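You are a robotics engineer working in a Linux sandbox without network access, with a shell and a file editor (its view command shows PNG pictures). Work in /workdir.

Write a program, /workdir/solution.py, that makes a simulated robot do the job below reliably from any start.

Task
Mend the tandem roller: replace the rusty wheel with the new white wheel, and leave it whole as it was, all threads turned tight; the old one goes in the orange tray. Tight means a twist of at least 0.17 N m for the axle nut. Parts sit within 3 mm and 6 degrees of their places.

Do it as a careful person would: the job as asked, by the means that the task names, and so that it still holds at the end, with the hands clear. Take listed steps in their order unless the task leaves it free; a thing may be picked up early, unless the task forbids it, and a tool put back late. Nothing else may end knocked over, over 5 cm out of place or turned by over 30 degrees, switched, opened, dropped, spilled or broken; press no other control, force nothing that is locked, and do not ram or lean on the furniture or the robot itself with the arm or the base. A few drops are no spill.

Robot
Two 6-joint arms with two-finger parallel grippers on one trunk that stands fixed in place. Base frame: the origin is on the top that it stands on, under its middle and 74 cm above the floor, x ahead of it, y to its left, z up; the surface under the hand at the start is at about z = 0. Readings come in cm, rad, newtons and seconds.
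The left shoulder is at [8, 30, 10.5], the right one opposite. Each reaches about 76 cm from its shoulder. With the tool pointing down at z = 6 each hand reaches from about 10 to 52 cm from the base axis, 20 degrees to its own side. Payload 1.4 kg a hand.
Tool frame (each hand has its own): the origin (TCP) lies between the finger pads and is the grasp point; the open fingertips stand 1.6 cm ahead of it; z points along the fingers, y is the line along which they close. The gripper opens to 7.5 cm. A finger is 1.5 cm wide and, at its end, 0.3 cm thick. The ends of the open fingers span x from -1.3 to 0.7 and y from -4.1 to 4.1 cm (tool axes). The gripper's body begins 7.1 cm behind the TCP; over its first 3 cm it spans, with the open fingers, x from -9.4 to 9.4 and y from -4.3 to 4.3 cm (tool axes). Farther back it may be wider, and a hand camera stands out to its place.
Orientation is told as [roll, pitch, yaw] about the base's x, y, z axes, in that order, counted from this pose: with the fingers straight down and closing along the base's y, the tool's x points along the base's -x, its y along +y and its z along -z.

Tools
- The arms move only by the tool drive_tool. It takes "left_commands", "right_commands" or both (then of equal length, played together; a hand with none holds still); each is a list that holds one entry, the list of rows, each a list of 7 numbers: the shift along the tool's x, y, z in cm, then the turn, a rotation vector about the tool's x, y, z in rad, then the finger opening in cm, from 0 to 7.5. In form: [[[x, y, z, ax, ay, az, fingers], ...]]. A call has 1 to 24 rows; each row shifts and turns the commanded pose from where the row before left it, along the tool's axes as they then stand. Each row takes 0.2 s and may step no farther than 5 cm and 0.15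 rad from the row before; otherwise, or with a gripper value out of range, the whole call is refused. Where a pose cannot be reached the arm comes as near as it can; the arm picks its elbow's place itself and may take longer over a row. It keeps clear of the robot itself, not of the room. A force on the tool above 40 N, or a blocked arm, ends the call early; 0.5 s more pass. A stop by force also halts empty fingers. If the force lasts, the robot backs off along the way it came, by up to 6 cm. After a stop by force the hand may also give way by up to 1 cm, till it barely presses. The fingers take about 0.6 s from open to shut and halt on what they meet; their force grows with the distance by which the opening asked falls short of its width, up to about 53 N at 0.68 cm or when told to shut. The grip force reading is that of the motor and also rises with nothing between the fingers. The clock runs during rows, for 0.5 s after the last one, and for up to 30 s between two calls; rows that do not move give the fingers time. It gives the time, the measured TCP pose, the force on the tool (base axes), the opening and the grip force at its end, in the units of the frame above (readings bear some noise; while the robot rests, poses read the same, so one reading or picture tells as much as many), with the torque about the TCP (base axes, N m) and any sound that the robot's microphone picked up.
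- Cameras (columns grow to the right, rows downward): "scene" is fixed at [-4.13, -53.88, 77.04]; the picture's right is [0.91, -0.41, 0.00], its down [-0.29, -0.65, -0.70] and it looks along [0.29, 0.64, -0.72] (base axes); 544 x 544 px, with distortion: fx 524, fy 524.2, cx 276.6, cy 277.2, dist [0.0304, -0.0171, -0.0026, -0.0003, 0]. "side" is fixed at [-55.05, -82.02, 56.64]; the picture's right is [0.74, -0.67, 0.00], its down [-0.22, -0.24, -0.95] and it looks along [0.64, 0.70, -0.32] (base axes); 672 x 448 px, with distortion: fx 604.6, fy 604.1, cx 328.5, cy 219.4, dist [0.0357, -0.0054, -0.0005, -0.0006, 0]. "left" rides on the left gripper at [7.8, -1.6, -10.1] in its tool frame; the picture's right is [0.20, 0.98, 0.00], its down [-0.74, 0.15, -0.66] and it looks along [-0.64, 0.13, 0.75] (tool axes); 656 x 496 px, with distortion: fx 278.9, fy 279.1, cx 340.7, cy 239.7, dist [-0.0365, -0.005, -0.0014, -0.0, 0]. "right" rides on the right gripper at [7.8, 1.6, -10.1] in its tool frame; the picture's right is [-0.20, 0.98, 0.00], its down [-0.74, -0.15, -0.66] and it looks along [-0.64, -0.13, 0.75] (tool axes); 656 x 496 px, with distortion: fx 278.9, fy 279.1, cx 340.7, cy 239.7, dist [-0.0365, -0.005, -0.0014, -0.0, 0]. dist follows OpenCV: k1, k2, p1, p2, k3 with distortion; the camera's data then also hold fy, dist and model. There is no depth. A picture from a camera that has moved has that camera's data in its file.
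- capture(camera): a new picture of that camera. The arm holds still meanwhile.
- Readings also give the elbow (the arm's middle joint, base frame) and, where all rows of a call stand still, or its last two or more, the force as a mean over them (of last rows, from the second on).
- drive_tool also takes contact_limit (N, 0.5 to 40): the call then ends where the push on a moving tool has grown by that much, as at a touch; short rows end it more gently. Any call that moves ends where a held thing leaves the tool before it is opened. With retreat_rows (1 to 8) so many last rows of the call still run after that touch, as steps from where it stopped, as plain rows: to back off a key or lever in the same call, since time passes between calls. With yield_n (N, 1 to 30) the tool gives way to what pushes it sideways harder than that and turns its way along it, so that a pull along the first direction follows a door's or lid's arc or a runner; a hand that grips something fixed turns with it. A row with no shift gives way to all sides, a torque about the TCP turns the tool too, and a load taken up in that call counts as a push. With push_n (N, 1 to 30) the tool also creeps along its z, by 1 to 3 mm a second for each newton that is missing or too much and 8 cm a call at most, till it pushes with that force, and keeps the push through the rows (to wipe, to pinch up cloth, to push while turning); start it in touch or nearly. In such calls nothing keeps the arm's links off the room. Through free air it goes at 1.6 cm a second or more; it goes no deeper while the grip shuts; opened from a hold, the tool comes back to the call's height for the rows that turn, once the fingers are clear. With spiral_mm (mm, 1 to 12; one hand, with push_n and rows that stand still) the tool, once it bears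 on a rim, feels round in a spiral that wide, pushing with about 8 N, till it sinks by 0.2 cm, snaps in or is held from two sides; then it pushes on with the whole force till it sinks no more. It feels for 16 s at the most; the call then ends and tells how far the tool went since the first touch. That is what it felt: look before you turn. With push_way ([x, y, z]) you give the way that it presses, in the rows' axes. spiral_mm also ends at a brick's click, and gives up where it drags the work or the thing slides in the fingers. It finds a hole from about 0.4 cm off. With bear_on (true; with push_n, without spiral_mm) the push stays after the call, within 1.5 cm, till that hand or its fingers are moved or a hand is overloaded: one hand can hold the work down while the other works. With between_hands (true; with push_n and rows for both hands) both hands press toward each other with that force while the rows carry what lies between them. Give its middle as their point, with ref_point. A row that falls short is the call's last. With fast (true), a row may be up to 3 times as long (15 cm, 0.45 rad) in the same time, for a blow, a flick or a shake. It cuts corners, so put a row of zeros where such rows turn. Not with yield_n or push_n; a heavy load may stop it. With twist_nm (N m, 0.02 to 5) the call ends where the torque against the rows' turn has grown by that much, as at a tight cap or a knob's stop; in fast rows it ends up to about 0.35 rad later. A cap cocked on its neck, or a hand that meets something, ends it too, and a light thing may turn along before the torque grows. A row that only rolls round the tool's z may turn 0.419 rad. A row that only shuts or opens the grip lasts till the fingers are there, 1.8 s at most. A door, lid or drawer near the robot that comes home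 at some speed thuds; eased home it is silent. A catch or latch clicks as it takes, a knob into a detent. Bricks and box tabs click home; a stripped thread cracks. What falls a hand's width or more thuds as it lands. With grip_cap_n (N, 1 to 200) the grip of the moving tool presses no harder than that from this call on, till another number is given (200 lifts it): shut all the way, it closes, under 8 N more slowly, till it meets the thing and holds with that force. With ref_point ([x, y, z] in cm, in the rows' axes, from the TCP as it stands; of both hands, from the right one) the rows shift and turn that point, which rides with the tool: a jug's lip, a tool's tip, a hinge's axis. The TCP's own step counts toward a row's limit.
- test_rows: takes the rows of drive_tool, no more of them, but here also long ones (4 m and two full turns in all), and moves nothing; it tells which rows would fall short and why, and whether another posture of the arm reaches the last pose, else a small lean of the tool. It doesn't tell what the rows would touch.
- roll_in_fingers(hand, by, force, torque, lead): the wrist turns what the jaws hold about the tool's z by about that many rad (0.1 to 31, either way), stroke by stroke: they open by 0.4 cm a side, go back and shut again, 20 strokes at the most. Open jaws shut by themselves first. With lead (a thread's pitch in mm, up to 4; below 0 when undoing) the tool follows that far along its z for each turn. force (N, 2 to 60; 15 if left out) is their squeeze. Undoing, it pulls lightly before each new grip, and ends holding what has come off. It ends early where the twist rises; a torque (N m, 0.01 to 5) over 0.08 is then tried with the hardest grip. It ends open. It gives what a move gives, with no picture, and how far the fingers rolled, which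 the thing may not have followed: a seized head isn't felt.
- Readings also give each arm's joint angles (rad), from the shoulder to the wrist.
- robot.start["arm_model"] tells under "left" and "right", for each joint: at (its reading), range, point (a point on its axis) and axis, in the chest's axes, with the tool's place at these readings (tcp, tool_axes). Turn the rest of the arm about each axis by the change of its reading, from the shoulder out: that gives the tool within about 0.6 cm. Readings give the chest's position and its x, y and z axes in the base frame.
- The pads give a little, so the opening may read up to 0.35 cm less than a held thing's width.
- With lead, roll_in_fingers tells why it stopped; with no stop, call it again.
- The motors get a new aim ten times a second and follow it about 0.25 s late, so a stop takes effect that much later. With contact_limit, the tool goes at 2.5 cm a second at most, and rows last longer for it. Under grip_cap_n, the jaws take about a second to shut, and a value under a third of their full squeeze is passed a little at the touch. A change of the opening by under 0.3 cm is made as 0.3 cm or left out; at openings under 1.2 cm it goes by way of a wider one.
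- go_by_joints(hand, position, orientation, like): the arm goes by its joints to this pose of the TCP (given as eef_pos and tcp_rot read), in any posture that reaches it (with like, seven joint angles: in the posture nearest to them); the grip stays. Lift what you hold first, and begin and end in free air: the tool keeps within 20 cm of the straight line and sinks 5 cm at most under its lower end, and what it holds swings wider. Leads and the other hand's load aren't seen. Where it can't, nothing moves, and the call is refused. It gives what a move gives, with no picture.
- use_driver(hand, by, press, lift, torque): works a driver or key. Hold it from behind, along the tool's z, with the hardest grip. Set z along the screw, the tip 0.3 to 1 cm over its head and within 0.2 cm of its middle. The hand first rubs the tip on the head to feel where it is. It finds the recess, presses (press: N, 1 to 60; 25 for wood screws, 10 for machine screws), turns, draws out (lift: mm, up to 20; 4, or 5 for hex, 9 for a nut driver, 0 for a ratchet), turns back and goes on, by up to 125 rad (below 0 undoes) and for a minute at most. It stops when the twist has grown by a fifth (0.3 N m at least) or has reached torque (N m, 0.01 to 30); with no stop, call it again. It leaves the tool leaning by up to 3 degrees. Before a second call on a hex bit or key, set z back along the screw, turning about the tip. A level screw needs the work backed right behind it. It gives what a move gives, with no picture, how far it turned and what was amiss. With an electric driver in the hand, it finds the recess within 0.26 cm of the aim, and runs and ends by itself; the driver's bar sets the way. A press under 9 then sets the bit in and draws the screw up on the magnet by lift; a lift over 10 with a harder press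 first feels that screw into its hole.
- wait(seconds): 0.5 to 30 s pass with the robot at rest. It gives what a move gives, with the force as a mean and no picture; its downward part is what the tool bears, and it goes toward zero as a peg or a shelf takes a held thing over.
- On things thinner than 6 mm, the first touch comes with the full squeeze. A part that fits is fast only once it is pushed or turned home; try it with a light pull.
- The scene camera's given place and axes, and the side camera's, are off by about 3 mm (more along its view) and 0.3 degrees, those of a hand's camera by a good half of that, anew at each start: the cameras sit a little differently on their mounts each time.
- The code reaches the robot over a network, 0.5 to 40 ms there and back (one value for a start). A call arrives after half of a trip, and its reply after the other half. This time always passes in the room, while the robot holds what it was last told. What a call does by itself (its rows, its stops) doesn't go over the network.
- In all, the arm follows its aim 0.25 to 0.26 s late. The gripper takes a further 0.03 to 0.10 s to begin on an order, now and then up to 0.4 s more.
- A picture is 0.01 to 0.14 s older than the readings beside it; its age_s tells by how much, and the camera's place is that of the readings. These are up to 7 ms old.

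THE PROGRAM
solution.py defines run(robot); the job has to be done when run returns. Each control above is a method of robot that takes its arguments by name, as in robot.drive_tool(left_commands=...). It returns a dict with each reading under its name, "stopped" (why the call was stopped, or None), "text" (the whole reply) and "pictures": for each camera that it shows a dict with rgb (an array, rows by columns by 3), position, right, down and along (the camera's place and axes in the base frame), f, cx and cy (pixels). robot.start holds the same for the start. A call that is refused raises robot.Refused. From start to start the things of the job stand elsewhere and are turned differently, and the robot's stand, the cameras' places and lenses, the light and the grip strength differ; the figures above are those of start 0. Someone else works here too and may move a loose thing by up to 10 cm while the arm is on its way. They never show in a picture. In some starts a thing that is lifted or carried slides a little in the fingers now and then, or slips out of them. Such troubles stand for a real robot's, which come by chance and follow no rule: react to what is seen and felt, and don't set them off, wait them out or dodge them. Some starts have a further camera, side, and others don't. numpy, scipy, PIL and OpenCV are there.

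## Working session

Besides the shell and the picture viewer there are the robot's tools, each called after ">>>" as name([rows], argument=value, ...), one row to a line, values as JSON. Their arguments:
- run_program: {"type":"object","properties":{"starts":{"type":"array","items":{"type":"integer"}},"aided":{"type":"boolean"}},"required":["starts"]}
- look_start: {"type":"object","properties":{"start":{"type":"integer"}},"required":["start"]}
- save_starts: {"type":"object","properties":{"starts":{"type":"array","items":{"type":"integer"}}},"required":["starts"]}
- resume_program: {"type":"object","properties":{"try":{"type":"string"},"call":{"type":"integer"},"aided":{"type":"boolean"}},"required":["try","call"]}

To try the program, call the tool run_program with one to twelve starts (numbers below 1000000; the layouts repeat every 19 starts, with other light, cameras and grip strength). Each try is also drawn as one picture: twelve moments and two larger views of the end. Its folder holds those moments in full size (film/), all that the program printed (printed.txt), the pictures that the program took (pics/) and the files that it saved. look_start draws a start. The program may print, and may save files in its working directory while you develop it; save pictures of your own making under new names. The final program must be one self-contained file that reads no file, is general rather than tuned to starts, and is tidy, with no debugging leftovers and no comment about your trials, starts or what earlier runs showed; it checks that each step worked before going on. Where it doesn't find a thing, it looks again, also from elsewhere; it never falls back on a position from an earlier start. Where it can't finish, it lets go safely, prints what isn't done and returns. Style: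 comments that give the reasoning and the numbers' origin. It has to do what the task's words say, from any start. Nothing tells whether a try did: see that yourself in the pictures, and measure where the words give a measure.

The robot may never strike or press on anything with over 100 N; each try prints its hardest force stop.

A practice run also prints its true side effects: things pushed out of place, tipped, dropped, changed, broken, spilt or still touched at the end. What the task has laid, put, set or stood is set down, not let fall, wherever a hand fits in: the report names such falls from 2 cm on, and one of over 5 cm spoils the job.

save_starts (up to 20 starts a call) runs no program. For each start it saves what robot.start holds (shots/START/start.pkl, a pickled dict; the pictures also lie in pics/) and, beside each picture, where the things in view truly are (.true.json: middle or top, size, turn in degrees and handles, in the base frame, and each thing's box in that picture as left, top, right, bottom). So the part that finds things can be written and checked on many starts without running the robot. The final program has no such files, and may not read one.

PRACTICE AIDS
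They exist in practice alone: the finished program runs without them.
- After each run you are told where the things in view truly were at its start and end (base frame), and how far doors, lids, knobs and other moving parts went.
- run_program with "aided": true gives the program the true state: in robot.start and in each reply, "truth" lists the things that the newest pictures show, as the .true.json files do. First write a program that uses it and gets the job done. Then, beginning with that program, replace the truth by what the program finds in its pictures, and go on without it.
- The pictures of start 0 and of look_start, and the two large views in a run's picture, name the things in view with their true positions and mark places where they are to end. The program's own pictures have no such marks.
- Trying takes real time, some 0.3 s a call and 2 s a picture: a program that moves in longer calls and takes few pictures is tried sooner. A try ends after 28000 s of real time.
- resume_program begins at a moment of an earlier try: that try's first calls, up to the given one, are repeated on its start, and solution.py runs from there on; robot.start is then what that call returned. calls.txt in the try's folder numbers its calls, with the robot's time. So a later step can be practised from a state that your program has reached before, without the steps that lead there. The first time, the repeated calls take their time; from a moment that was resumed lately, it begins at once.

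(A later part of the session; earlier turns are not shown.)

```bash
cd /workdir && cat src/p/5_job.py | head -420
```

```text
# ----------------------------------------------------------------------------------------- the job

CLEAR = 1.2  # hand and load pass this high over things: twice what the arm strays, yet a part that slips falls little
HEADINGS = np.arange(24) * np.pi / 12
LEAN = 0.65  # the most that the hand can pitch with its fingertips on the table: its body is then 1.2 cm above it
TIGHT = 0.26  # N m beyond friction: half as much again as asked, and under half of what the grip can pass


def hold(part, yaw, pitch):
    """The part's pose in a hand that has taken it at this yaw and pitch."""
    return (Pose(part.tips, pointing_down(yaw, pitch)) * Pose(-TIPS * Z)).inv


def upright(part):
    """Level, or leaning no more than the hand can follow. Sideways, as for the plate, the hand's body is slimmer."""
    return part.pose.R[2, 2] > np.cos(LEAN if part.round else 0.95)


class Job:
    def __init__(self, robot):
        self.robot = robot
        self.arms = [Arm(robot, side) for side in ("left", "right")]
        self.busy = None  # the arm that is away from home
        self.roller, self.tray, self.plate = Roller(), Tray(), Plate()
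        self.nuts = [Nut(), Nut()]
        self.kept, self.rusty, self.spare = Wheel("white"), Wheel("rust"), Wheel("white")
        self.things = [Stand(), self.roller, self.tray, self.plate, self.kept, self.rusty, self.spare] + self.nuts
        self.cameras = {name: picture["position"] for name, picture in robot.start["pictures"].items()}
        self.tables = {}  # the table's colour in each fixed camera
        self.rusty_side = None
        for arm in self.arms:  # at the start the open fingers stand out against the bare table
            arm.capture()

    # Keeping clear of things.

    def standing(self, skip=()):
        held = [arm.part for arm in self.arms]
        return [thing for thing in self.things if thing.pose is not None and thing not in [*skip, *held]]

    def ground(self, points, margin, skip=()):
        """The height of whatever stands within margin of each point."""
        heights = np.zeros(points.shape[:-1])
        for thing in self.standing(skip):
            local = level(thing.pose.p, thing.pose.yaw).inv(points)
            for solid in thing.solids:
                top = thing.pose.p[2] + solid.top + (solid.radius + solid.half.max()) * np.sin(thing.pose.tilt)
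                heights = np.where(solid.distance(local) < margin, np.maximum(heights, top), heights)
        return heights

    def safe_height(self, arm, pose):
        """The TCP's height, no less than that of pose, at which the hand and its load are clear there."""
        points = pose(np.vstack([*fingers(arm.opening), Z * TIPS, BODY, arm.held(arm.part.hull) if arm.part else BODY]))
        # The robot itself keeps clear of its own trunk and feet.
        return pose.p[2] + max(0.0, (self.ground(points, 1.0, self.things[:1]) + CLEAR - points[:, 2]).max())

    def rise(self, arm, height):
        """Straight up. Friction and the load may hold the arm back, so it goes again till it is there."""
        start = arm.pose
        for extra in (0.0, 0.3, 0.6):
            if arm.pose.p[2] < height - 0.3:
                arm.travel(start.moved(Z * (height + extra - start.p[2])))
        if arm.pose.p[2] < height - 0.6:
            raise Trouble(f"the {arm.side} hand is held down")

    def go(self, arm, goal, opening=None):
        """Straight up till clear, then over whatever is in the way to the lowest clear pose above goal."""
        if self.busy is not arm:
            self.park()
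            arm.anchor()
        self.busy, arm.goal = arm, goal
        self.rise(arm, self.safe_height(arm, arm.pose))
        arm.opening = opening or arm.opening
        goal = goal.moved(Z * (self.safe_height(arm, goal) - goal.p[2]))
        poses = [arm.pose] + arm.between(arm.pose, goal, 2.0)
        if poses[0].apart(goal) > 1:  # ramps, not steps: the lagging arm cuts corners
            needs = np.array([self.safe_height(arm, pose) for pose in poses])
            if arm.part is None and poses[0].apart(goal) > 4:  # over the tray's rim, in case it has been moved
                needs = np.maximum(needs, 3 + CLEAR + TIPS)
            heights = [(needs - 0.5 * np.array([pose.apart(other) for other in poses])).max() for pose in poses]
            self.rise(arm, heights[0] - 0.3)
            poses = [pose.moved(Z * (height - pose.p[2])) for pose, height in zip(poses, heights)]
            poses += arm.between(poses[-1], goal, 1.0)
        arm.follow(poses[1:])

    def park(self):
        if self.busy:
            self.go(self.busy, self.busy.home)
            self.busy = None

    # Looking.

    def overview(self, camera="scene"):
        view = View(self.robot.capture(camera=camera)["pictures"][camera])
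        for points in self.arms[0].links() + self.arms[1].links():
            view.blank(view.pose.inv(points), 1)
        view.table = self.tables.setdefault(camera, view.table_colour())
        return view

    def look(self, arm):
        """A picture from the hand; if the roller is in it, the arm's model is corrected by it."""
        view = arm.capture()
        free = view.free.copy()
        if arm.part:
            view.blank(arm.mount.inv(arm.held(arm.part.hull)))
        # Till a few sightings have settled the model, a new posture may put the camera far off.
        for lost in [False] * bool(arm.fixes) + [True] * (len(arm.fixes) < 5):
            fit = fit_camera(view, self.roller, lost)
            view.fit, view.gauged = fit, False  # DEV
            if fit.share > (0.7 if lost else 0.6) and fit.count >= (60 if lost else 30):
                view.gauged = True  # DEV
                arm.fix(fit.pose * arm.mount.inv)
                view.pose, arm.table = fit.pose, view.table
                break
        view.free = free
        return view

    def nearest_arm(self, point):
        return min(self.arms, key=lambda arm: np.linalg.norm(arm.pivots[0] - point) - 3 * (arm is self.busy))

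    def vantage(self, arm, point, height, twist=0.0, short=3.0):
        """A pose short of point from which the hand's camera, which looks ahead, sees it; within easy reach."""
        bearing = np.clip(arm.bearing(point), -1.25, 1.25)  # farther round, the hand would meet the trunk
        out = np.clip(np.hypot(*(point - arm.pivots[0])[:2]) - short, 21, 38)
        return Pose(arm.pivots[0] * (1, 1, 0) + turn(Z * bearing) @ (out, 0, height), pointing_down(bearing + twist))

    def gauge(self, arm):
        """An arm's first look at the roller, from well above, since till then it may be 2 cm off."""
        for twist in (0, 0.6, -0.6):
            if not arm.fixes:
                self.go(arm, self.vantage(arm, self.roller.pose.p, 10, twist))
                self.look(arm)
        if not arm.fixes:
            raise Trouble(f"the {arm.side} camera does not find the roller")

    def lookouts(self):
        """Pictures of the table from ever more places. An arm that swings also uncovers what it hid."""
        yield self.overview()
        if self.busy:
            self.park()
            yield self.overview()
        if "side" in self.cameras:
            yield self.overview("side")
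        for arm in sorted(self.arms, key=lambda arm: np.linalg.norm(arm.pivots[0] - self.cameras["scene"])):
            for inward in (0.7, 1.25, 0.15, -0.4):
                ahead = turn(-Z * inward * np.sign(arm.pivots[0][1])) @ X * 24
                self.go(arm, self.vantage(arm, arm.pivots[0] + ahead, 14), 7.5)
                yield self.look(arm) if self.roller.pose else arm.capture()
                yield self.overview()

    def beyond(self, points):
        """How far points lie behind the studs. The leaflet, with pictures of the parts, may stand from 8 cm on."""
        return points[..., 0] - self.roller.pose.p[0]

    def leads(self, view, thing, heights=(0.0, 1.4, 3.4)):
        """Sightings of the thing, on the table or on the roller's levels, that are not a known twin of it.

        Another job's parts lie on a board past the tray, from 35 cm beside the roller on.
        """
        twins = [other for other in self.standing([thing]) if other.name == thing.name]
        leads = []
        for height in heights[:1 if thing is self.tray else 3]:
            for pose in sightings(view, thing, height):
                under = np.zeros(1) if thing is self.tray else self.ground(pose(thing.hull), 0.0, [thing])
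                lowest = under.min() if thing.lost else under.max()  # a fallen thing may lean on something
                if (lowest - 1 < height < under.max() + 1 and self.beyond(pose.p) < 14
                        and abs(pose.p[1] - self.roller.pose.p[1]) < 35
                        and all(solid.distance(pose.p) > 1 for solid in Stand.solids)
                        and all(pose.apart(twin.pose) > thing.extent * 1.4 for twin in twins)):
                    leads.append(pose)
        return leads

    def clearance(self, part, pose):
        """How far the part at pose is above what would bear it. A loose thing may lie over it as well as under it."""
        points, loose = pose(part.hull), [self.plate, self.kept, self.rusty, self.spare] + self.nuts
        return np.clip(0, *((points[:, 2] - self.ground(points, 0.0, skip)).min() for skip in ([part], loose)))

    def could_rest(self, part, pose):
        """It must lie on something, and at a slant only where that is uneven."""
        uneven = np.ptp(self.ground(pose(part.hull), 0.4, [part])) > 0
        return abs(self.clearance(part, pose)) < 0.8 and (uneven or np.sin(2 * pose.tilt) < 0.35)

    def recognise(self, view, thing, guesses, fallen=False):
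        """The best fit of the thing near one of the guesses in a hand's picture, or None."""
        reaches = (30, 20, 12, 8, 4, 3, 2) if thing is self.tray else (10, 6, 4, 3, 2, 2)
        spread = (1.0, 1.0, 0.5, 0.25, 0.25, 0.1) if fallen else (1.0, 1.0, 0.3, 0.03, 0.03, 0.1)
        fits = [fit_thing(view, thing, guess, spread, reaches=reaches) for guess in guesses]
        self.last = max(fits, key=lambda fit: fit.share * (fit.count >= 22), default=None)  # DEV
        return best_of(fit for fit in fits if fit.share > 0.6 and fit.count >= 22
                       and likeness(view, thing, fit.pose) > (0.15 if fallen else 0.4)  # on edge it mirrors the table
                       and (not fallen or self.could_rest(thing, fit.pose)))

    def pinpoint(self, view, thing):
        """Updates the thing's pose from a hand's picture, also if it has moved or fallen over. Tells if it is there."""
        best = self.recognise(view, thing, [thing.pose], thing.pose.tilt > 0.1)
        if best is None or best.share < 0.85 or thing.lost:
            guesses = [level(thing.pose(thing.middle), thing.pose.yaw) * Pose(-thing.middle)]
            guesses += sorted(self.leads(view, thing), key=thing.pose.apart)[:4]
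            slides = [0.0]
            if thing is self.plate:  # from afar it looks the same turned round or slid, and merges with the wheels
                guesses += [guess * level((1.4, 0, 0), np.pi) for guess in guesses] + [self.roller.seat(0, PLATE_SEAT)]
                slides = np.linspace(-1.5, 1.5, 7)
            best = best_of([best, self.recognise(view, thing, [g * Pose(Y * y) for g in guesses for y in slides])])
            if best is None or best.share < (0.9 if thing.lost else 0.75):
                poses = [pose for guess in guesses for pose in tumbles(view, thing, guess)]
                fallen = self.recognise(view, thing, poses, fallen=True)
                if fallen and fallen.share > max(0.65, best.share + 5 / best.count if best else 0):  # five edges more
                    best = fallen
        if best is None:
            return False
        pose = best.pose
        if pose.R[2, 2] < 0 and isinstance(thing, Wheel):  # both its faces are alike
            pose = pose * Pose(2 * thing.middle, turn(X * np.pi))
        thing.pose, thing.lost = level(pose.p, pose.yaw), False
        if pose.R[2, 2] < np.cos(0.1):  # its size tells its distance poorly, but it must rest on something
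            sight = (view.pose.p - pose.p) / (view.pose.p - pose.p)[2]
            thing.pose = pose.moved(-sight * np.clip(self.clearance(thing, pose), -0.5, 0.5))
        return True

    def inspect(self, thing):
        """Pinpoints the thing from a distance, at need from a second side; the hand stays short of the leaflet."""
        arm = self.nearest_arm(thing.pose.p)
        self.gauge(arm)
        for twist in (0.0, 0.6)[:1 + thing.lost]:
            self.go(arm, self.vantage(arm, thing.pose.p, 9, twist, max(3.0, self.beyond(thing.pose.p))), 7.5)
            if self.pinpoint(self.look(arm), thing):
                return True
        return False

    def search(self, thing, confirm):
        """Tries where the thing was last seen, then each sighting in ever more pictures, till confirm holds."""
        found, last, tried = thing.pose is not None and confirm(), thing.pose, []
        for view in () if found else self.lookouts():
            for thing.lost in (False, True):
                leads = self.leads(view, thing)
                for lead in (sorted(leads, key=last.apart) if last else leads)[:3]:
                    if all(lead.apart(other) > 2.5 for other in tried):
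                        thing.pose, thing.lost = lead, True
                        tried.append(lead)
                        found = confirm()
                        if found:
                            return found
        if not found:
            thing.pose = None
            raise Trouble(f"the {thing.name} is not to be found")
        return found

    # Choosing how to hold a part and where to put it.

    def merit(self, arm, part, tool, lift=1.0):
        """How well the arm can have its open hand round the part at tool and that much higher; 0 or less if not."""
        twist = abs(wrap(tool.yaw - arm.bearing(tool.p)))
        if twist > 2.1:
            return -1.0
        points = tool(np.vstack([*fingers(part.width + part.play), BODY]))
        gaps = sum((self.ground(points, margin, [part]) < points[:, 2] + 0.15).all() for margin in (0.15, 0.5, 1.0))
        room = min(arm.room(tool), arm.room(tool.moved(Z * lift)), 0.2) - 0.04 if gaps else -1.0
        mishaps = sum(tool.apart(other) < 3 and abs(wrap(tool.yaw - other.yaw)) < 0.7 for other in arm.mishaps)
        # Fingers that do not close level would graze a leaning part on their way down.
        ease = 0.5 ** mishaps * (1 - abs(tool.R[2, 1])) ** 2
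        return (room + 0.05 * gaps - 0.02 * twist) * ease if room > 0 else room

    def best_hold(self, arm, part, held, pose):
        """(merit, tool pose): the best way for the arm to have the part at pose."""
        # The part must go straight up and down past a stud or the tray's rim.
        lift = STUD_TOP + 1.0 - pose.p[2] if self.on_stud(part, pose) or self.tray.holds(pose) else 1.0
        tools = [pose * level((0, 0, 0), spin) * held.inv for spin in (HEADINGS if part.round else [0])]
        return max(((self.merit(arm, part, tool, lift), tool) for tool in tools), key=lambda option: option[0])

    def on_stud(self, part, pose):
        hole = pose(Y * STUD_Y) if part is self.plate else pose.p
        return any(np.hypot(*(self.roller.seat(side, 0).p - hole)[:2]) < 0.5 for side in (-1, 1))

    def plan(self, part, places):
        """(arm, held): a hand and a hold that serve at all the places, or None. Upright holds come first."""
        options = []
        for pitch in (0, -0.25, 0.25):
            for yaw in [0] if part.round else [-np.pi / 2, np.pi / 2]:
                held = hold(part, yaw, pitch)
                for arm in self.arms:
                    merit = min(self.best_hold(arm, part, held, place)[0] for place in places)
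                    if merit > 0:
                        options.append((merit + 0.04 * (arm is self.busy) - 0.2 * abs(pitch), arm, held))
            if any(option[0] > 0.1 for option in options):
                break
        return max(options, key=lambda option: option[0])[1:] if options else None

    def free_spot(self, part, usable):
        """The nearest usable place for the part where fresh pictures show bare table all round it."""
        views = [self.overview()] + ([self.look(self.busy)] if self.busy and self.busy.fixes else [])
        bare = np.any([seen & masks["table"] for masks, seen in (view.colours(TABLE) for view in views)], 0)
        bare = cv2.medianBlur(bare.astype(np.uint8), 5)
        empty = self.ground(TABLE, 0.5, [part]) == 0
        places = [p for p in TABLE[::6, ::6][empty[::6, ::6]]
                  if np.hypot(*p[:2]) > 14 and all(np.hypot(*(p - arm.pivots[0])[:2]) > 18 for arm in self.arms)]
        spots = [level(p, self.roller.pose.yaw + yaw) for yaw in ([0] if part.round else [0, -1, 1]) for p in places]
        spots = sorted((spot for spot in spots if self.beyond(spot(part.hull)).max() < 4.5),
                       key=lambda spot: part.pose.apart(spot) + 12 * abs(spot.yaw - self.roller.pose.yaw))
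        for mask in (empty * bare, empty):  # if the arms hide too much, what is known of the table must do
            space = cv2.distanceTransform(np.pad(mask.astype(np.uint8), 1), cv2.DIST_L2, 5)[1:-1, 1:-1] * STEP
            for spot in spots:
                cells = (spot(part.hull) - TABLE[0, 0])[None, :, 1::-1] / STEP
                if View.sample(space, cells).min() > 2.2 and usable(spot):
                    return spot
        raise Trouble(f"there is no free place for the {part.name}")

    # Picking and placing.

    def approach(self, part, target):
        """Brings a hand over the part and sees it there. Gives (arm, held), or None if it is not there."""
        for attempt in range(6):
            lost = part.lost
            if (lost or (not attempt and self.beyond(part.pose.p) > 5)) and not self.inspect(part):
                return None  # so far back it may have been the leaflet's picture
            before, steep = part.pose, not upright(part)
            stance = level(before(part.middle)) if steep else before
            plan = (target and self.plan(part, [stance, target])) or self.plan(part, [stance])
            if plan is None or (steep and not part.round):
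                part.lost = True
                if attempt:  # a fresh look has not told otherwise
                    self.pull_clear(part)
                continue
            arm, held = plan
            self.gauge(arm)
            self.go(arm, self.best_hold(arm, part, held, stance)[1], part.width + part.play)
            part.lost = lost  # a lean shows best from close by
            if not self.pinpoint(self.look(arm), part):
                arm.mishaps.append(arm.goal)
                return None
            same = before.apart(part.pose) < 0.8 and (part.round or abs(wrap(before.yaw - part.pose.yaw)) < 0.1)
            if same and (self.best_hold(arm, part, held, part.pose)[0] > 0 if upright(part) else steep):
                return plan
        return None

    def pinch(self, part, spots, ways):
        """Closes a hand on the part, its fingertips at the best of the spots and of the ways (yaw, pitch)."""
        options = [(arm, Pose(spot, pointing_down(*way)) * Pose(-TIPS * Z))
                   for spot in spots for way in ways for arm in self.arms]
        arm, tool = max(options, key=lambda option: self.merit(option[0], part, option[1]) * (0.1 + option[1].tilt))
        if self.merit(arm, part, tool) <= 0:
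            raise Trouble(f"the fingers do not fit round the {part.name} as it lies")
        self.gauge(arm)
        self.go(arm, tool, part.width + part.play)
        self.look(arm)
        self.lower_onto(arm, tool)
        arm.jaws(max(0, part.width - 1))
        arm.part, arm.held = part, arm.pose.inv * part.pose
        self.check_grip(arm)
        return arm

    def pull_clear(self, part):
        """Slides a hemmed-in part toward the open table by its top 0.3 cm, which stand above the base and the nuts.

        The plate's tab may also be taken off its middle, and with the outer finger close to it.
        """
        yaws, offsets = HEADINGS, [(0, 0)]
        if part is self.plate:
            yaws = part.pose.yaw + np.array([-0.5, 0.5]) * np.pi
            offsets = [(x, y) for x in (0, -0.35, -0.6) for y in (0, -1.2, 1.2)]
        spots = [part.pose((part.tips[0] + x, y, part.solids[-1].top)) - 0.3 * Z for x, y in offsets]
        shift = min((turn(Z * yaw) @ X * 2.5 for yaw in HEADINGS),
                    key=lambda shift: self.ground(part.pose(part.hull) + shift, 1.5, [part]).sum())
        arm = self.pinch(part, spots, [(yaw, 0) for yaw in yaws])
        arm.travel(arm.pose.moved(shift), 0.4, free=False)
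        self.let_go(arm)

    def take(self, part, target):
        for _ in range(5):
            arm, held = self.search(part, lambda: self.approach(part, target))
            if upright(part):
                tool = self.best_hold(arm, part, held, part.pose)[1]
                self.lower_onto(arm, tool, Z if part.round else part.pose.R[:, 2])
                arm.jaws(max(0, part.width - 1))  # 0.7 short of the width gives the full squeeze
                self.lift(arm, part, held)
                return arm
            self.roll_over(part)
        raise Trouble(f"the {part.name} does not come upright")

    def roll_over(self, part):
        """Turns a round part that stands on edge or on its head toward upright.

        It is taken across its level diameter and set down with the hand pitched, past the angle from which it
        tips over by itself. From its head that takes a pitch each way, and gets it only as far as its edge.
        """
        middle, axis = part.pose(part.middle), part.pose.R[:, 2]
        tips = middle + Z * max(-0.4, self.ground(middle, 0.0, [part]) + 0.6 - middle[2])
        ways = [(np.arctan2(axis[1], axis[0]) + half, 0) for half in (0, np.pi)]
        if axis[2] < -0.8:
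            ways = [(yaw, pitch) for yaw in HEADINGS for pitch in (-LEAN, 0, LEAN)]
        arm = self.pinch(part, [tips], ways)
        pitch = max((-LEAN, LEAN), key=lambda pitch: (pointing_down(0, pitch) @ arm.held.R)[2, 2])

        def landing(spot):
            poses = [Pose(spot.p, pointing_down(yaw, pitch) @ arm.held.R) * Pose(-part.middle) for yaw in HEADINGS]
            tools = [pose.moved(-Z * pose(part.hull)[:, 2].min()) * arm.held.inv for pose in poses]
            return max(((self.merit(arm, part, tool, 3.0), tool) for tool in tools), key=lambda option: option[0])

        tool = landing(self.free_spot(part, lambda spot: landing(spot)[0] > 0.2))[1]
        self.go(arm, tool)
        arm.travel(tool.moved(-0.1 * Z), 0.5, free=False)
        self.let_go(arm)
        part.lost = True

    def lower_onto(self, arm, tool, axis=Z):
        """Brings the open hand down along the axis to the pose tool."""
        over = tool.moved(axis / axis[2] * (arm.pose.p[2] - tool.p[2]))
        if arm.pose.apart(over) > 0.25 or abs(wrap(arm.pose.yaw - tool.yaw)) > 0.1:
            arm.travel(over)
        arm.travel(tool, 0.7)
        if arm.pose.p[2] > tool.p[2] + 0.7 or arm.settle(tool, within=(0.2, 0.12, 0.025, 0.05), tries=6) > 3:
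            raise Trouble("the fingers met something on their way down")

    def lift(self, arm, part, held):
        """Raises the part just gripped till a picture shows it clear of all that is round it."""
        lay = arm.pose.inv(part.pose(part.tips))  # the pads centre and square it; along them it stays as it lay
        arm.part, arm.held = part, held.moved((lay - held(part.tips)) * (1, 0, 1))
        self.check_grip(arm)
        for _ in range(3):
            self.rise(arm, self.safe_height(arm, arm.pose))
            self.measure(arm)
            if self.safe_height(arm, arm.pose) < arm.pose.p[2] + CLEAR / 2:
```

```bash
cd /workdir && cat src/p/5_job.py | sed -n 420,820p
```

```text
            if self.safe_height(arm, arm.pose) < arm.pose.p[2] + CLEAR / 2:
                return
        raise Trouble(f"the {part.name} does not come up with the hand")

    def check_grip(self, arm):
        if not arm.grips(arm.part):
            raise Trouble(f"the {arm.part.name} is not between the fingers")

    def measure(self, arm):
        """Looks how the part sits in the fingers now. It can slide along the pads and swivel between them."""
        self.check_grip(arm)
        view, part = self.look(arm), arm.part
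        if part.round:
            view.free = view.whole  # these hide the fingers, not the other way round
        tool = arm.pose
        slips = [(0, 0, 0), (0, 0.5, 0), (0, -0.4, 0), (0, 0, 0.3), (0, 0, -0.3), (0, 0.5, 0.3), (0, 0.5, -0.3)]
        if part is self.plate:  # its long edges fit well even where it is off by a hole's width
            slips += [(-0.7, 0, 0), (0.7, 0, 0)]
        fits = []
        for along, out, swivel in slips:
            guess = tool * Pose((along, 0, TIPS + out), turn(Y * swivel)) * Pose(-Z * TIPS) * arm.held
            fits.append(fit_thing(view, part, guess, (0.3, 0.05, 0.3, 0.01, 0.1, 0.01), tool.R))
            if fits[-1].share > (0.75 if part.round else 0.9):
                break
        fit = max(fits, key=lambda fit: fit.share)
        self.last = fit  # DEV
        if fit.share < 0.55:
            raise Trouble(f"the {part.name} does not sit in the fingers as it should")
        arm.held, part.pose = tool.inv * fit.pose, fit.pose

    def carry(self, arm, target):
        """Takes the held part to just above target; gives target turned as the hand will set it down."""
        merit, tool = self.best_hold(arm, arm.part, arm.held, target)
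        if merit <= 0:
            raise Trouble(f"the {arm.part.name} cannot be set down as it is held")
        self.go(arm, tool)
        target = tool * arm.held
        self.measure(arm)
        return target

    def put(self, arm, target):
        """Sets the held part down at target and checks by a fresh picture that it lies there."""
        part = arm.part
        if self.tray.holds(target):  # the tray is loose: see from above its rim that it is still there
            self.carry(arm, target.moved(Z * 4))
            if not self.pinpoint(self.look(arm), self.tray):
                self.tray.pose = None
                raise Trouble("the tray has gone")
            target = self.tray.seat()
        target = self.carry(arm, target)
        if self.on_stud(part, target):
            self.feed(arm, target)
        for push in (0.2, 0.5, 0.8):  # each 0.1 cm too deep presses with about 2 N
            arm.travel(target.moved(-push * Z) * arm.held.inv, 0.5, free=False)
            self.check_grip(arm)
            if (arm.pose * arm.held).p[2] < target.p[2] + 0.25:
                break
        self.let_go(arm)
        if not self.lies_at(arm, part, target):
            part.lost = True
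            raise Trouble(f"the {part.name} does not lie where it was put")

    def let_go(self, arm):
        part, pose = arm.part, arm.pose * arm.held
        arm.jaws(part.width + part.play)
        part.pose, arm.part = level(pose(part.middle), pose.yaw) * Pose(-part.middle), None
        self.rise(arm, self.safe_height(arm, arm.pose))

    def feed(self, arm, target):
        """Lowers the held part over its stud in short steps, with a picture after each.

        The arm strays up to 0.3 cm in a descent, twice what the chamfers take up. So where the part stalls, on
        the stud's tip or on its shoulder, it is stirred under a light push, in a spiral that closes on the stud.
        The push itself bends the arm aside, so each spiral is aimed off by what the last one missed.
        """
        part, stir, lead = arm.part, 0.0, np.zeros(3)
        holes = np.outer((-1, 1) if part is self.plate else (0,), Y * STUD_Y)
        entry = target.moved(Z * (STUD_TOP + 0.25 - target.p[2]))
        arm.travel(entry * arm.held.inv, 0.5)
        for _ in range(3):
            arm.settle(entry * arm.held.inv, arm.held.p, (0.09, 0.15, 0.015, 0.015 if part is self.plate else 0.1), 5)
            self.measure(arm)
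            if np.abs(part.pose(holes) - entry(holes))[:, :2].max() < 0.12:
                break
        for _ in range(12):
            left, aside = part.pose(holes)[:, 2].max() - target.p[2], (part.pose.p - target.p) * (1, 1, 0)
            if left < (0.2 if stir > 0.3 else 0.1) and np.linalg.norm(aside) < 0.25:  # heights are seen to 0.1 cm
                return
            lead = np.clip(lead - aside, -0.6, 0.6) * bool(stir)
            goal = target.moved(lead + Z * max(left - (0.4 if stir else 0.7), -0.3)) * arm.held.inv
            spiral = [goal.moved(stir * s * turn(Z * s * 5 * np.pi) @ X) for s in np.linspace(1, 0, 20)]
            arm.follow(arm.between(arm.pose, goal, 0.25) + spiral * bool(stir), free=False)
            self.measure(arm)
            sunk = left - (part.pose(holes)[:, 2].max() - target.p[2])
            stir = 0.0 if sunk > 0.3 else min(stir + 0.3, 0.6)
        raise Trouble(f"the {part.name} does not go on the stud")

    def lies_at(self, arm, part, target):
        if not self.pinpoint(self.look(arm), part):
            return False
        if not self.on_stud(part, target):
            return self.tray.holds(part.pose) == self.tray.holds(target)
        if self.on_stud(part, part.pose) and abs(part.pose.p[2] - target.p[2]) < 0.25 and part.pose.tilt < 0.1:
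            part.pose = target
            return True
        return False

    def recover(self, arm):
        """After a mishap: sets down what is still held, or notes where it may have fallen, and lifts the hand."""
        arm.anchor()
        part = arm.part
        if part is None:
            arm.jaws(min(max(arm.opening, arm.width + 1.2, 2.5), 7.5))
            return self.rise(arm, self.safe_height(arm, arm.pose))
        part.pose = arm.pose * arm.held
        if arm.grips(part):
            with suppress(Trouble):
                spot = self.free_spot(part, lambda spot: self.best_hold(arm, part, arm.held, spot)[0] > 0)
                self.go(arm, self.best_hold(arm, part, arm.held, spot)[1])
            with suppress(Trouble):  # wherever it has got to, down till it stands
                arm.travel(arm.pose.moved(-Z * (self.clearance(part, arm.pose * arm.held) + 0.2)), 0.5, free=False)
        self.let_go(arm)
        part.pose, part.lost = part.pose.moved(-Z * self.clearance(part, part.pose)), True

    def persist(self, step, *args):
        """Does a step, starting it afresh after each mishap. Either way the hands end empty."""
        for tries_left in range(5, -1, -1):
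            try:
                return step(*args)
            except Trouble as trouble:
                print(f"Trouble: {trouble}.")
                if self.busy:
                    self.busy.mishaps.append(self.busy.goal)
                    with suppress(Trouble):
                        self.recover(self.busy)
                if not tries_left:
                    raise

    def move(self, part, target):
        """Takes the part to target, by way of the table if no one hand reaches both places."""
        for _ in range(3):
            arm = self.take(part, target)
            direct = self.best_hold(arm, part, arm.held, target)[0] > 0
            goal = target if direct else self.free_spot(part, lambda spot: (
                self.best_hold(arm, part, arm.held, spot)[0] > 0 and self.plan(part, [spot, target])))
            self.put(arm, goal)
            if direct:
                return
        raise Trouble(f"the {part.name} cannot be brought to its place")

    def set_aside(self, arm):
        part = arm.part
        spot = self.free_spot(part, lambda spot: self.best_hold(arm, part, arm.held, spot)[0] > 0.15)
        self.put(arm, spot)

    # The nuts. The last joint turns a little over half a turn, so they are turned stroke by stroke.

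    def stroke_range(self, nut):
        """(arm, low, high): the arm that can swing farthest round the nut, and between which yaws.

        Far out the wrist cannot bend enough for an upright hand, so the nut may be gripped at a slant.
        """
        options = []
        for arm in self.arms:
            far = np.hypot(*(nut.pose.p - arm.pivots[0])[:2])
            for nut.pitch in (0.0, -0.12):
                run = []
                for yaw in arm.bearing(nut.pose.p) + np.arange(-2.2, 2.2, 0.05):
                    run = run + [yaw] if arm.room(self.nut_grip(nut, yaw).moved(Z)) > 0.09 else []
                    if run:
                        options.append((run[-1] - run[0] - 0.03 * far + 5 * nut.pitch, nut.pitch, arm, run[0], run[-1]))
        if not options:
            raise Trouble("no hand reaches the nut")
        _, nut.pitch, *best = max(options, key=lambda option: option[0])
        return best

    def nut_grip(self, nut, yaw):
        """The fingertips stay 0.4 cm off the plate, more than the arm strays in a swing."""
        return level((*nut.pose.p[:2], max(nut.pose.p[2], NUT_SEAT + 0.1)), yaw) * hold(nut, 0, nut.pitch).inv

    def nut_height(self, arm, nut):
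        """Sees how far the nut is up its stud; None if it is not there."""
        view = self.look(arm)
        fit = fit_thing(view, nut, nut.pose, (0.2, 0.2, 0.4, 0.01, 0.01, 0.01))
        self.last = fit  # DEV
        if fit.share < 0.6 or likeness(view, nut, fit.pose) < 0.5:
            return None
        nut.pose = level((*nut.pose.p[:2], fit.pose.p[2]))
        return fit.pose.p[2]

    def threaded(self, nut, side):
        """Tells if the nut was last seen upright on its stud, and if so centres it there."""
        if nut.pose is None or nut.lost or nut.pose.apart(self.roller.seat(side, 0)) > 0.5 or nut.pose.R[2, 2] < 0.98:
            return False
        nut.pose = self.roller.seat(side, np.clip(nut.pose.p[2], NUT_SEAT, THREAD_START))
        return True

    def straddle(self, arm, nut, yaw):
        """Sees that the nut is on its stud, at need from a second side, and comes down round it, fingers open."""
        self.gauge(arm)
        for heading in (yaw, arm.bearing(nut.pose.p)):
            self.go(arm, self.nut_grip(nut, heading), nut.width + nut.play)
            if self.nut_height(arm, nut) is not None:
                if heading != yaw:
                    self.go(arm, self.nut_grip(nut, yaw))
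                    self.look(arm)
                return self.lower_onto(arm, self.nut_grip(nut, yaw))
        nut.lost = True
        raise Trouble("the nut is not to be seen on its stud")

    def swing_back(self, arm, nut, yaw):
        bearing = arm.bearing(nut.pose.p)
        now = bearing + wrap(arm.pose.yaw - bearing)
        arm.opening = nut.width + nut.play
        stop = arm.roll(self.nut_grip(nut, now), nut.pose.p, yaw - now, free=True)
        if stop or arm.settle(self.nut_grip(nut, yaw), within=(0.25, 0.18, 0.03, 0.2), tries=4) > 3:
            raise Trouble("the open fingers caught on something")

    def squared(self, arm, nut):
        """The pose into which the closing fingers pull the hand."""
        here = Pose(arm.pose.p, pointing_down(arm.pose.yaw, nut.pitch))
        return here * Pose(Y * here.inv(nut.pose.p)[1])

    def unscrew(self, nut, side):
        """Turns the nut off its stud and lays it on the table."""
        if not self.threaded(nut, side):
            self.search(nut, lambda: self.approach(nut, None))
            if not self.threaded(nut, side):
                return self.clear_away(nut)
        arm, low, high = self.stroke_range(nut)
        self.straddle(arm, nut, low)
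        gain = LEAD * (high - low) / (2 * np.pi)
        for stroke in range(int(3 * (THREAD_START - NUT_SEAT) / gain)):
            if stroke % 3 == 2:
                self.nut_height(arm, nut)
            start, arm.opening = self.squared(arm, nut), nut.width - 1
            # Once most of the thread is undone, each stroke ends with a pull: the hand rises if the nut is off.
            pull = 0.7 * (max(stroke * gain, nut.pose.p[2] - NUT_SEAT) > 0.35)
            stop = arm.roll(start, nut.pose.p, high - low, gain, pull)
            if stop or not arm.grips(nut):
                nut.lost = True
                raise Trouble("the fingers slid off the nut")
            # The arm itself gives by up to 0.3 cm, but a free nut that is let go above the stud's tip topples.
            if pull and arm.pose.p[2] - start.p[2] > gain + 0.12:
                arm.travel(arm.pose.moved(Z * 0.8), free=False)
            risen = arm.pose.p[2] - start.p[2]
            if pull and risen > gain + 0.5:
                nut.pose = nut.pose.moved(Z * risen)
                self.lift(arm, nut, hold(nut, 0, nut.pitch))
                return self.set_aside(arm)
            nut.pose = nut.pose.moved(Z * gain * (nut.pose.p[2] < THREAD_START))
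            self.swing_back(arm, nut, low)
        raise Trouble("the nut does not come off")

    def screw_on(self, nut, side):
        """Sets the nut on its stud, runs it down and tightens it."""
        if nut.pose is None or nut.lost:
            self.search(nut, lambda: self.approach(nut, None))
        if not self.threaded(nut, side):
            self.move(nut, self.roller.seat(side, THREAD_START))
        arm, low, high = self.stroke_range(nut)
        self.straddle(arm, nut, high)
        gain = LEAD * (high - low) / (2 * np.pi)
        for stroke in range(int(3 * (THREAD_START - NUT_SEAT) / gain)):
            start, arm.opening = self.squared(arm, nut), nut.width - 1
            push = 0.2 * (nut.pose.p[2] > THREAD_START - 0.15)  # till the thread has caught
            # The stop comes up to 0.35 rad late, which adds about 0.25 N m: still less than the grip passes.
            stop = arm.roll(start.moved(-Z * push), nut.pose.p, low - high, -gain, twist_nm=0.12)
            if not arm.grips(nut):
                raise Trouble("the fingers slid off the nut")
            nut.pose = nut.pose.moved(-Z * gain * (not stop and nut.pose.p[2] > NUT_SEAT))
            self.swing_back(arm, nut, (low + high) / 2 + 0.5 if stop else high)
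            if stop or stroke % 3 == 2:
                height = self.nut_height(arm, nut)
                if height is None:
                    raise Trouble("the nut is not to be seen on its stud")
                if stop and height < NUT_SEAT + 0.2 and self.tighten(arm, nut):
                    arm.jaws(nut.width + nut.play)
                    return self.rise(arm, self.safe_height(arm, arm.pose))
                if stop:
                    self.swing_back(arm, nut, high)
        raise Trouble("the nut does not come down tight")

    def tighten(self, arm, nut):
        """Turns in steps of 3 degrees (0.04 N m each on a seated nut) till the torque read says it is tight."""
        arm.roll(self.nut_grip(nut, arm.pose.yaw), nut.pose.p, -0.2, free=True)
        friction = max(arm.torque, 0.03)  # what turning the open hand the same way reads
        start, torques = self.squared(arm, nut), [0.0]
        arm.jaws(nut.width - 1)
        for step in range(16):
            arm.roll(Pose(nut.pose.p, turn(-Z * 0.05 * step)) * start.moved(-nut.pose.p), nut.pose.p, -0.05)
            torques.append(arm.torque - friction)
            if min(torques[-2:]) > TIGHT:
                break
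        self.torques = torques  # DEV
        return sorted(torques)[-2] > TIGHT - 0.04 and arm.grips(nut)

    # The steps.

    def find_roller(self):
        for view in self.lookouts():
            # A fixed camera's tilt is known well, that of a hand's camera only to some degrees.
            sag, tilt, reaches = (0.5, 0.08, (12, 8, 5, 3, 2, 2)) if view.pose.p[2] < 40 else (1e-3, 1e-4, (5, 3, 2, 2))
            guesses = [guess * Pose(shift) * flip for guess in sightings(view, self.roller, 0.0)
                       for shift in grid(*[np.array([-0.8, 0, 0.8])] * 2).reshape(-1, 3) for flip in Roller.flips]
            spread = (1, 1, sag, tilt, tilt, 0.05)
            fits = [fit_thing(view, self.roller, guess, spread, reaches=reaches) for guess in guesses]
            best = best_of(fit for fit in fits if fit.share > 0.8 and fit.count > 50)  # a quarter of its outline
            self.last = best  # DEV
            if best and self.confirm_roller(level(best.pose.p * (1, 1, 0), best.pose.yaw)):
                self.plate.pose = self.roller.seat(0, PLATE_SEAT)
                for side, nut, wheel in zip((-1, 1), self.nuts, (self.rusty, self.kept)):
                    nut.pose, wheel.pose = self.roller.seat(side, NUT_SEAT), self.roller.seat(side, WHEEL_SEAT)
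                for thing in (self.tray, self.spare):
                    thing.pose = next(iter(self.leads(view, thing, [0.0])), None)
                return
        raise Trouble("the roller is not to be found")

    def confirm_roller(self, pose):
        """Its outline is nearly the same either way round; the nuts, seen from close by, tell which is right."""
        arm = self.nearest_arm(pose(Y * STUD_Y))
        self.go(arm, self.vantage(arm, pose.p, 10))
        view, options = arm.capture(), []
        read = view.pose
        for flip in Roller.flips:
            self.roller.pose, view.pose = pose * flip, read
            view.pose = fit_camera(view, self.roller, True).pose
            brass = min(likeness(view, Nut(), self.roller.seat(side, NUT_SEAT)) for side in (-1, 1))
            options.append((brass, self.roller.pose))
        brass, pose = max(options, key=lambda option: option[0])
        self.roller.pose = pose if brass > 0.75 else None  # the wrong way round, a third of each nut is missed
        return self.roller.pose is not None

    def find_the_rest(self):
        """Before anything comes apart, and so that the hands can keep clear of them."""
        for thing in (self.tray, self.spare):
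            if thing.pose is None:
                self.search(thing, lambda: self.inspect(thing))

    def clear_away(self, part):
        """Lays the part on the table, unless it is seen to lie there."""
        if part.pose is None or part.lost or part.pose.p[2] < 0.5:
            self.search(part, lambda: self.approach(part, None))
        if part.pose.p[2] > 0.5 or part.pose.tilt > 0.1:
            spot = None
            if self.plan(part, [part.pose]):  # the hand that takes it must have somewhere to put it
                spot = self.free_spot(part, lambda spot: self.plan(part, [part.pose, spot]))
            self.set_aside(self.take(part, spot))

    def tell_wheels(self):
        """With the plate off, both wheels lie open to view."""
        for view in self.lookouts():
            rust = {side: likeness(view, self.rusty, self.roller.seat(side, WHEEL_SEAT)) for side in (-1, 1)}
            side = max(rust, key=rust.get)
            if rust[side] > rust[-side] + 0.3:
                self.rusty_side = side
                self.rusty.pose, self.kept.pose = (self.roller.seat(s, WHEEL_SEAT) for s in (side, -side))
                return
        raise Trouble("the rusty wheel cannot be told from the good one")

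    def discard_rusty(self):
        if self.rusty.lost:
            self.search(self.rusty, lambda: self.inspect(self.rusty))
        self.search(self.tray, lambda: self.inspect(self.tray))
        if not self.tray.holds(self.rusty.pose) or self.rusty.pose.tilt > 0.1:
            self.move(self.rusty, self.tray.seat())

    def fit_spare(self):
        self.move(self.spare, self.roller.seat(self.rusty_side, WHEEL_SEAT))

    def fit_plate(self):
        self.move(self.plate, self.roller.seat(0, PLATE_SEAT))

    def steps(self):
        return [("find the roller", self.find_roller),
                ("find the tray and the new wheel", self.find_the_rest),
                ("take the first nut off", self.unscrew, self.nuts[1], 1),
                ("take the second nut off", self.unscrew, self.nuts[0], -1),
                ("lift the side plate off", self.clear_away, self.plate),
                ("tell which wheel is rusty", self.tell_wheels),
                ("put the rusty wheel in the tray", self.discard_rusty),
                ("put the new wheel on", self.fit_spare),
                ("put the side plate back", self.fit_plate),
                ("tighten the first nut", self.screw_on, self.nuts[1], 1),
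                ("tighten the second nut", self.screw_on, self.nuts[0], -1)]


def run(robot):
    job = Job(robot)
    steps = job.steps()
    try:
        while steps:
            job.persist(*steps[0][1:])
            steps.pop(0)
        print("The roller is mended.")
    except Trouble as trouble:
        print(f"Stopped: {trouble}. Not done: {', '.join(step[0] for step in steps)}.")
    with suppress(Trouble):
        job.park()
```

```bash
cd /workdir && cat src/p/1_geometry.py src/p/3_things.py
```

```text
"""Mend a tandem roller: swap its rusty wheel for the spare white one.

The thumb nuts come off and go on the table, then the side plate; the rusty wheel goes in the tray,
the spare on its stud; plate and nuts go back, and the nuts are tightened.

The motors' readings are degrees off, while the parts fit within a millimetre or two. So the roller,
which is bolted down, serves as a gauge: each picture from a hand that shows it corrects that arm's
model, and a held part is measured in the same picture. Lengths are in cm, angles in rad.
"""
from contextlib import suppress

import cv2
import numpy as np
from scipy.spatial.transform import Rotation

X, Y, Z = np.eye(3)


class Trouble(Exception):
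    """A step did not work out."""


# ---------------------------------------------------------------------------------------- geometry

def turn(vector):
    """Rotation matrix of a rotation vector."""
    return cv2.Rodrigues(np.asarray(vector, float))[0]


def turn_vector(matrix):
    return Rotation.from_matrix(matrix).as_rotvec()


def unit(v):
    return v / np.maximum(np.linalg.norm(v, axis=-1, keepdims=True), 1e-12)


def wrap(angle):
    return (angle + np.pi) % (2 * np.pi) - np.pi


class Pose:
    """A rigid frame: position p and axes R (columns). Calling it takes points out of the frame."""

    def __init__(self, p=(0, 0, 0), R=np.eye(3)):
        self.p, self.R = np.array(p, float), np.array(R, float)

    def __mul__(self, other):
        return Pose(self.p + self.R @ other.p, self.R @ other.R)

    def __call__(self, points):
        return np.asarray(points, float) @ self.R.T + self.p

    @property
    def inv(self):
        return Pose(-self.R.T @ self.p, self.R.T)

    @property
    def yaw(self):
        """Heading of the y axis, which stays level both in a lying part and in a pitched hand."""
        return np.arctan2(-self.R[0, 1], self.R[1, 1])

    @property
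    def tilt(self):
        return np.arccos(min(1.0, abs(self.R[2, 2])))

    def moved(self, shift=(0, 0, 0), spin=(0, 0, 0)):
        """Shifted, and turned about its own origin, both in the outer axes."""
        return Pose(self.p + shift, turn(spin) @ self.R)

    def gap(self, other):
        """The shift and spin that lead from this pose to the other."""
        return np.r_[other.p - self.p, turn_vector(other.R @ self.R.T)]

    def apart(self, other):
        """Distance as seen from above."""
        return np.hypot(*(other.p - self.p)[:2])


def level(p, yaw=0.0):
    return Pose(p, turn(Z * yaw))


class Solid:
    """An upright prism: a rectangle round (x, y), grown by a radius, up to a height."""

    def __init__(self, x=0.0, y=0.0, half=(0, 0), radius=0.0, top=0.0):
        self.middle, self.half, self.radius, self.top = np.array([x, y]), np.array(half), radius, top

    def distance(self, points):
        """Level distance from the wall, below 0 inside."""
        d = np.abs(points[..., :2] - self.middle) - self.half
        return np.linalg.norm(np.maximum(d, 0), axis=-1) + np.minimum(d.max(-1), 0) - self.radius


def grid(xs, ys, z=0.0):
    return np.stack(np.broadcast_arrays(xs[:, None], ys[None, :], z), -1)


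# -------------------------------------------------------------------------------------- the things
# All sizes are the parts' own, measured in close pictures. A thing's origin lies in its underside.

STUD_Y = 3.6  # the studs stand at y = -3.6 and 3.6 in the roller's frame
STUD_TOP = 4.55
WHEEL_SEAT, PLATE_SEAT, NUT_SEAT = 1.6, 3.3, 3.6  # heights of the mounted parts' undersides
THREAD_START = 4.2  # a loose nut sinks to here over the stud's plain tip
LEAD = 0.1  # M6


class Thing:
    pose = None
    lost = False  # it has fallen or gone, so pose is only a guess
    middle, tumbles = np.zeros(3), []  # the ways in which it may lie after a fall: (tilt, rise of its middle)
    round = False
    yard = 0.8  # width of the band round it that must look like its ground
    least = 0.35  # the score from which a sighting is worth a closer look


class Stand(Thing):
    """The robot's own trunk and the feet of its arms."""
    name, pose = "stand", Pose()
    solids = [Solid(radius=6.5, top=9), Solid(radius=4.5, top=99)] + [
        solid for y in (-30, 30) for solid in (Solid(5, y, (3.5, 10), top=0.6), Solid(6, y, radius=4.5, top=14))]


class Roller(Thing):
    """The fixed part: black base, back plate with spacers and studs, blue clamps."""
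    name, face, extent, least = "roller", 1.5, 13.5, 0.1
    base = Solid(0.5, 0, (5, 12.5), top=1.3)
    clamps = [Solid(0.7, y, (0.9, 1.5), top=2.4) for y in (-10.7, 10.7)]
    solids = [base, Solid(0.7, 0, (2.1, 10.2), top=1.5)] + clamps + [
        solid for side in (-1, 1) for solid in (Solid(0.7, side * 7.8, (2.1, 0.7), top=PLATE_SEAT),
                                                Solid(0, side * STUD_Y, radius=0.3, top=STUD_TOP))]
    flips = [Pose(), level((1.2, 0, 0), np.pi)]  # turned round, its outline comes to lie nearly on itself
    marks = [("dark", True, [base], -1.6, -0.2), ("blue", True, clamps, -9, 0)]

    def outline(self, eye):
        """Only edges that stay the same while the roller is taken apart."""
        clamps = [(np.array([-0.2, y - 1.49, 1.7]), np.array([1.58, y + 1.49, 1.95])) for y in (-10.72, 10.72)]
        mounted = [((-1.6, -8.7, 1.6), (3.0, 8.7, 3.7)), ((2.3, -1.8, 3.0), (3.0, 1.8, 5.0)),
                   ((-2.5, -6.1, 1.6), (2.5, 6.1, 3.3)), ((-1.3, -4.9, 3.6), (1.3, 4.9, 5.0))]
        back = box_outline((-1.39, -10.19, 1.4), (2.77, 10.19, 1.5), eye, -LIGHTER, 0.25)
        grey = np.vstack([box_outline((-4.5, -12.49, 0.1), (5.43, 12.49, 1.13), eye, LIGHTER, 0.5),
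                          back[np.abs(back[:, 1]) > 8.7]])
        grey = unhidden(grey, eye, [(low - (0.2, 0.2, 0.5), high + (0.2, 0.2, 0.1)) for low, high in clamps])
        return unhidden(np.vstack([grey] + [box_outline(*clamp, eye, -BLUER, 0.3) for clamp in clamps]), eye, mounted)

    def seat(self, side, height):
        return self.pose * Pose((0, side * STUD_Y, height))


class Tray(Thing):
    name, colour, face, extent, yard, floor = "orange tray", "orange", 1.5, 9.6, 3.0, 0.4
    solids = [Solid(half=(7.5, 6), top=floor)] + [
        solid for side in (-1, 1) for solid in (Solid(side * 7.25, 0, (0.25, 6), top=3),
                                                Solid(0, side * 5.75, (7.5, 0.25), top=3))]
    marks = [(colour, True, solids[:1], -3, -0.3)]

    def outline(self, eye):
        return box_outline((-7.5, -6.0, 0.0), (7.5, 6.0, 3.0), eye, GREYER, 0.5, 1.0)

    def seat(self):
        return level((*self.pose.p[:2], self.floor))

    def holds(self, pose):
        return self.pose is not None and self.solids[0].distance(self.pose.inv(pose.p)) < -2 and pose.p[2] < 1


class Nut(Thing):
    """width is what the fingers close on, tips where their ends go, play how far they open beyond it."""
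    name, colour, face, extent, round = "axle nut", "brass", 1.0, 1.2, True
    width, tips, play = 2.4, (0, 0, 0.3), 1.4
    pitch = 0.0  # of the hand that turns it
    solids = [Solid(radius=1.2, top=1.3)]
    marks = [(colour, True, solids, -9, -0.2)]
    middle, tumbles = Z * 0.85, [(0.45, 0.2), (np.pi / 2, 0.35), (np.pi, -0.4)]
    hull = np.vstack([circle((0, 0, z), r, ANYHOW, 12)[:, :3] for z, r in ((0, 0.7), (0.39, 1.2), (1.3, 1.2))])

    def outline(self, eye):
        """The knurl, midway between its crests and roots, stands on a narrow collar 0.4 cm high."""
        knurl, collar = (1.157, 0.39, 1.3), (0.7, 0.0, 0.39)
        hole = circle((0, 0, 1.3 * (eye[2] > 0)), 0.325, ANYHOW, 16)
        return np.vstack([off_cylinder(cylinder_outline(*knurl, eye, GREYER, 40), eye, *collar),
                          off_cylinder(cylinder_outline(*collar, eye, GREYER, 24), eye, 1.3, 0.35, 1.4),
                          hole[:16 * (abs(unit(eye)[2]) > 0.45)]])


class Wheel(Thing):
    face, extent, round = 1.6, 2.4, True
    width, tips, play = 4.8, (0, 0, 0.2), 1.5
    solids = [Solid(radius=2.4, top=1.6)]
    middle, tumbles = Z * 0.8, [(0.3, 0.6), (0.7, 1.2), (np.pi / 2, 1.6)]
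    hull = np.vstack([circle((0, 0, z), radius, ANYHOW, 16)[:, :3] for z, radius in ((0, 1.2), (0, 2.4), (1.6, 2.4))])

    def __init__(self, colour):
        self.name, self.colour = {"white": ("new white wheel", "grey"), "rust": ("rusty wheel", "rust")}[colour]
        self.marks = [(colour, True, self.solids, -1.1, -0.3), (colour, False, self.solids, -9, -1.45)]

    def outline(self, eye):
        """The face toward the eye, with its rim and the bearing's black seal; from the side, the other rim too."""
        near = 1.6 * (eye[2] > 0.8)
        squarely = abs(unit(eye)[2])
        rim, other = (circle((0, 0, z), 2.39, ANYHOW, 48) for z in (near, 1.6 - near))
        seal = np.vstack([circle((0, 0, near), 1.04, REDDER, 24), circle((0, 0, near), 0.76, -REDDER, 16)])
        other = other[facing(other, eye) & (squarely < 0.5)]
        return broadside(np.vstack([rim, other, seal[:40 * (squarely > 0.3)]]), eye)


class Plate(Thing):
    """The side plate, held by its upright tab. Its origin is midway between its holes."""
    name, colour, face, extent = "side plate", "grey", 0.3, 9.0
    width, tips, play = 0.38, (2.61, 0, 0.5), 1.8
    solids = [Solid(0.7, 0, (2.1, 8.5), top=0.3), Solid(2.61, 0, (0.19, 1.7), top=1.6)]
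    marks = [(colour, True, solids[:1], -9, -0.3)]
    middle, tumbles = X * 0.7, [(0.15, 0.5), (0.35, 0.7), (0.7, 1.2)]
    hull = grid(np.linspace(-1.4, 2.8, 4), np.linspace(-8.5, 8.5, 13)).reshape(-1, 3)

    def outline(self, eye):
        above = eye * Z + (0.7, 0, 0)  # from here only upper edges are seen
        face = np.vstack([box_outline((-1.4, -8.5, 0.3), (2.8, 8.5, 0.3), above, ANYHOW, 0.35, 0.5)]
                         + [circle((0, y, 0.3), 0.34, ANYHOW, 18) for y in (-STUD_Y, STUD_Y)])
        tab = (2.42, -1.7, 1.6), (2.8, 1.7, 1.6)
        return np.vstack([unhidden(face, eye, [((2.35, -1.8, 0.0), (2.9, 1.8, 1.7))]),
                          box_outline(*tab, above, ANYHOW, 0.3, 0.05)])
```

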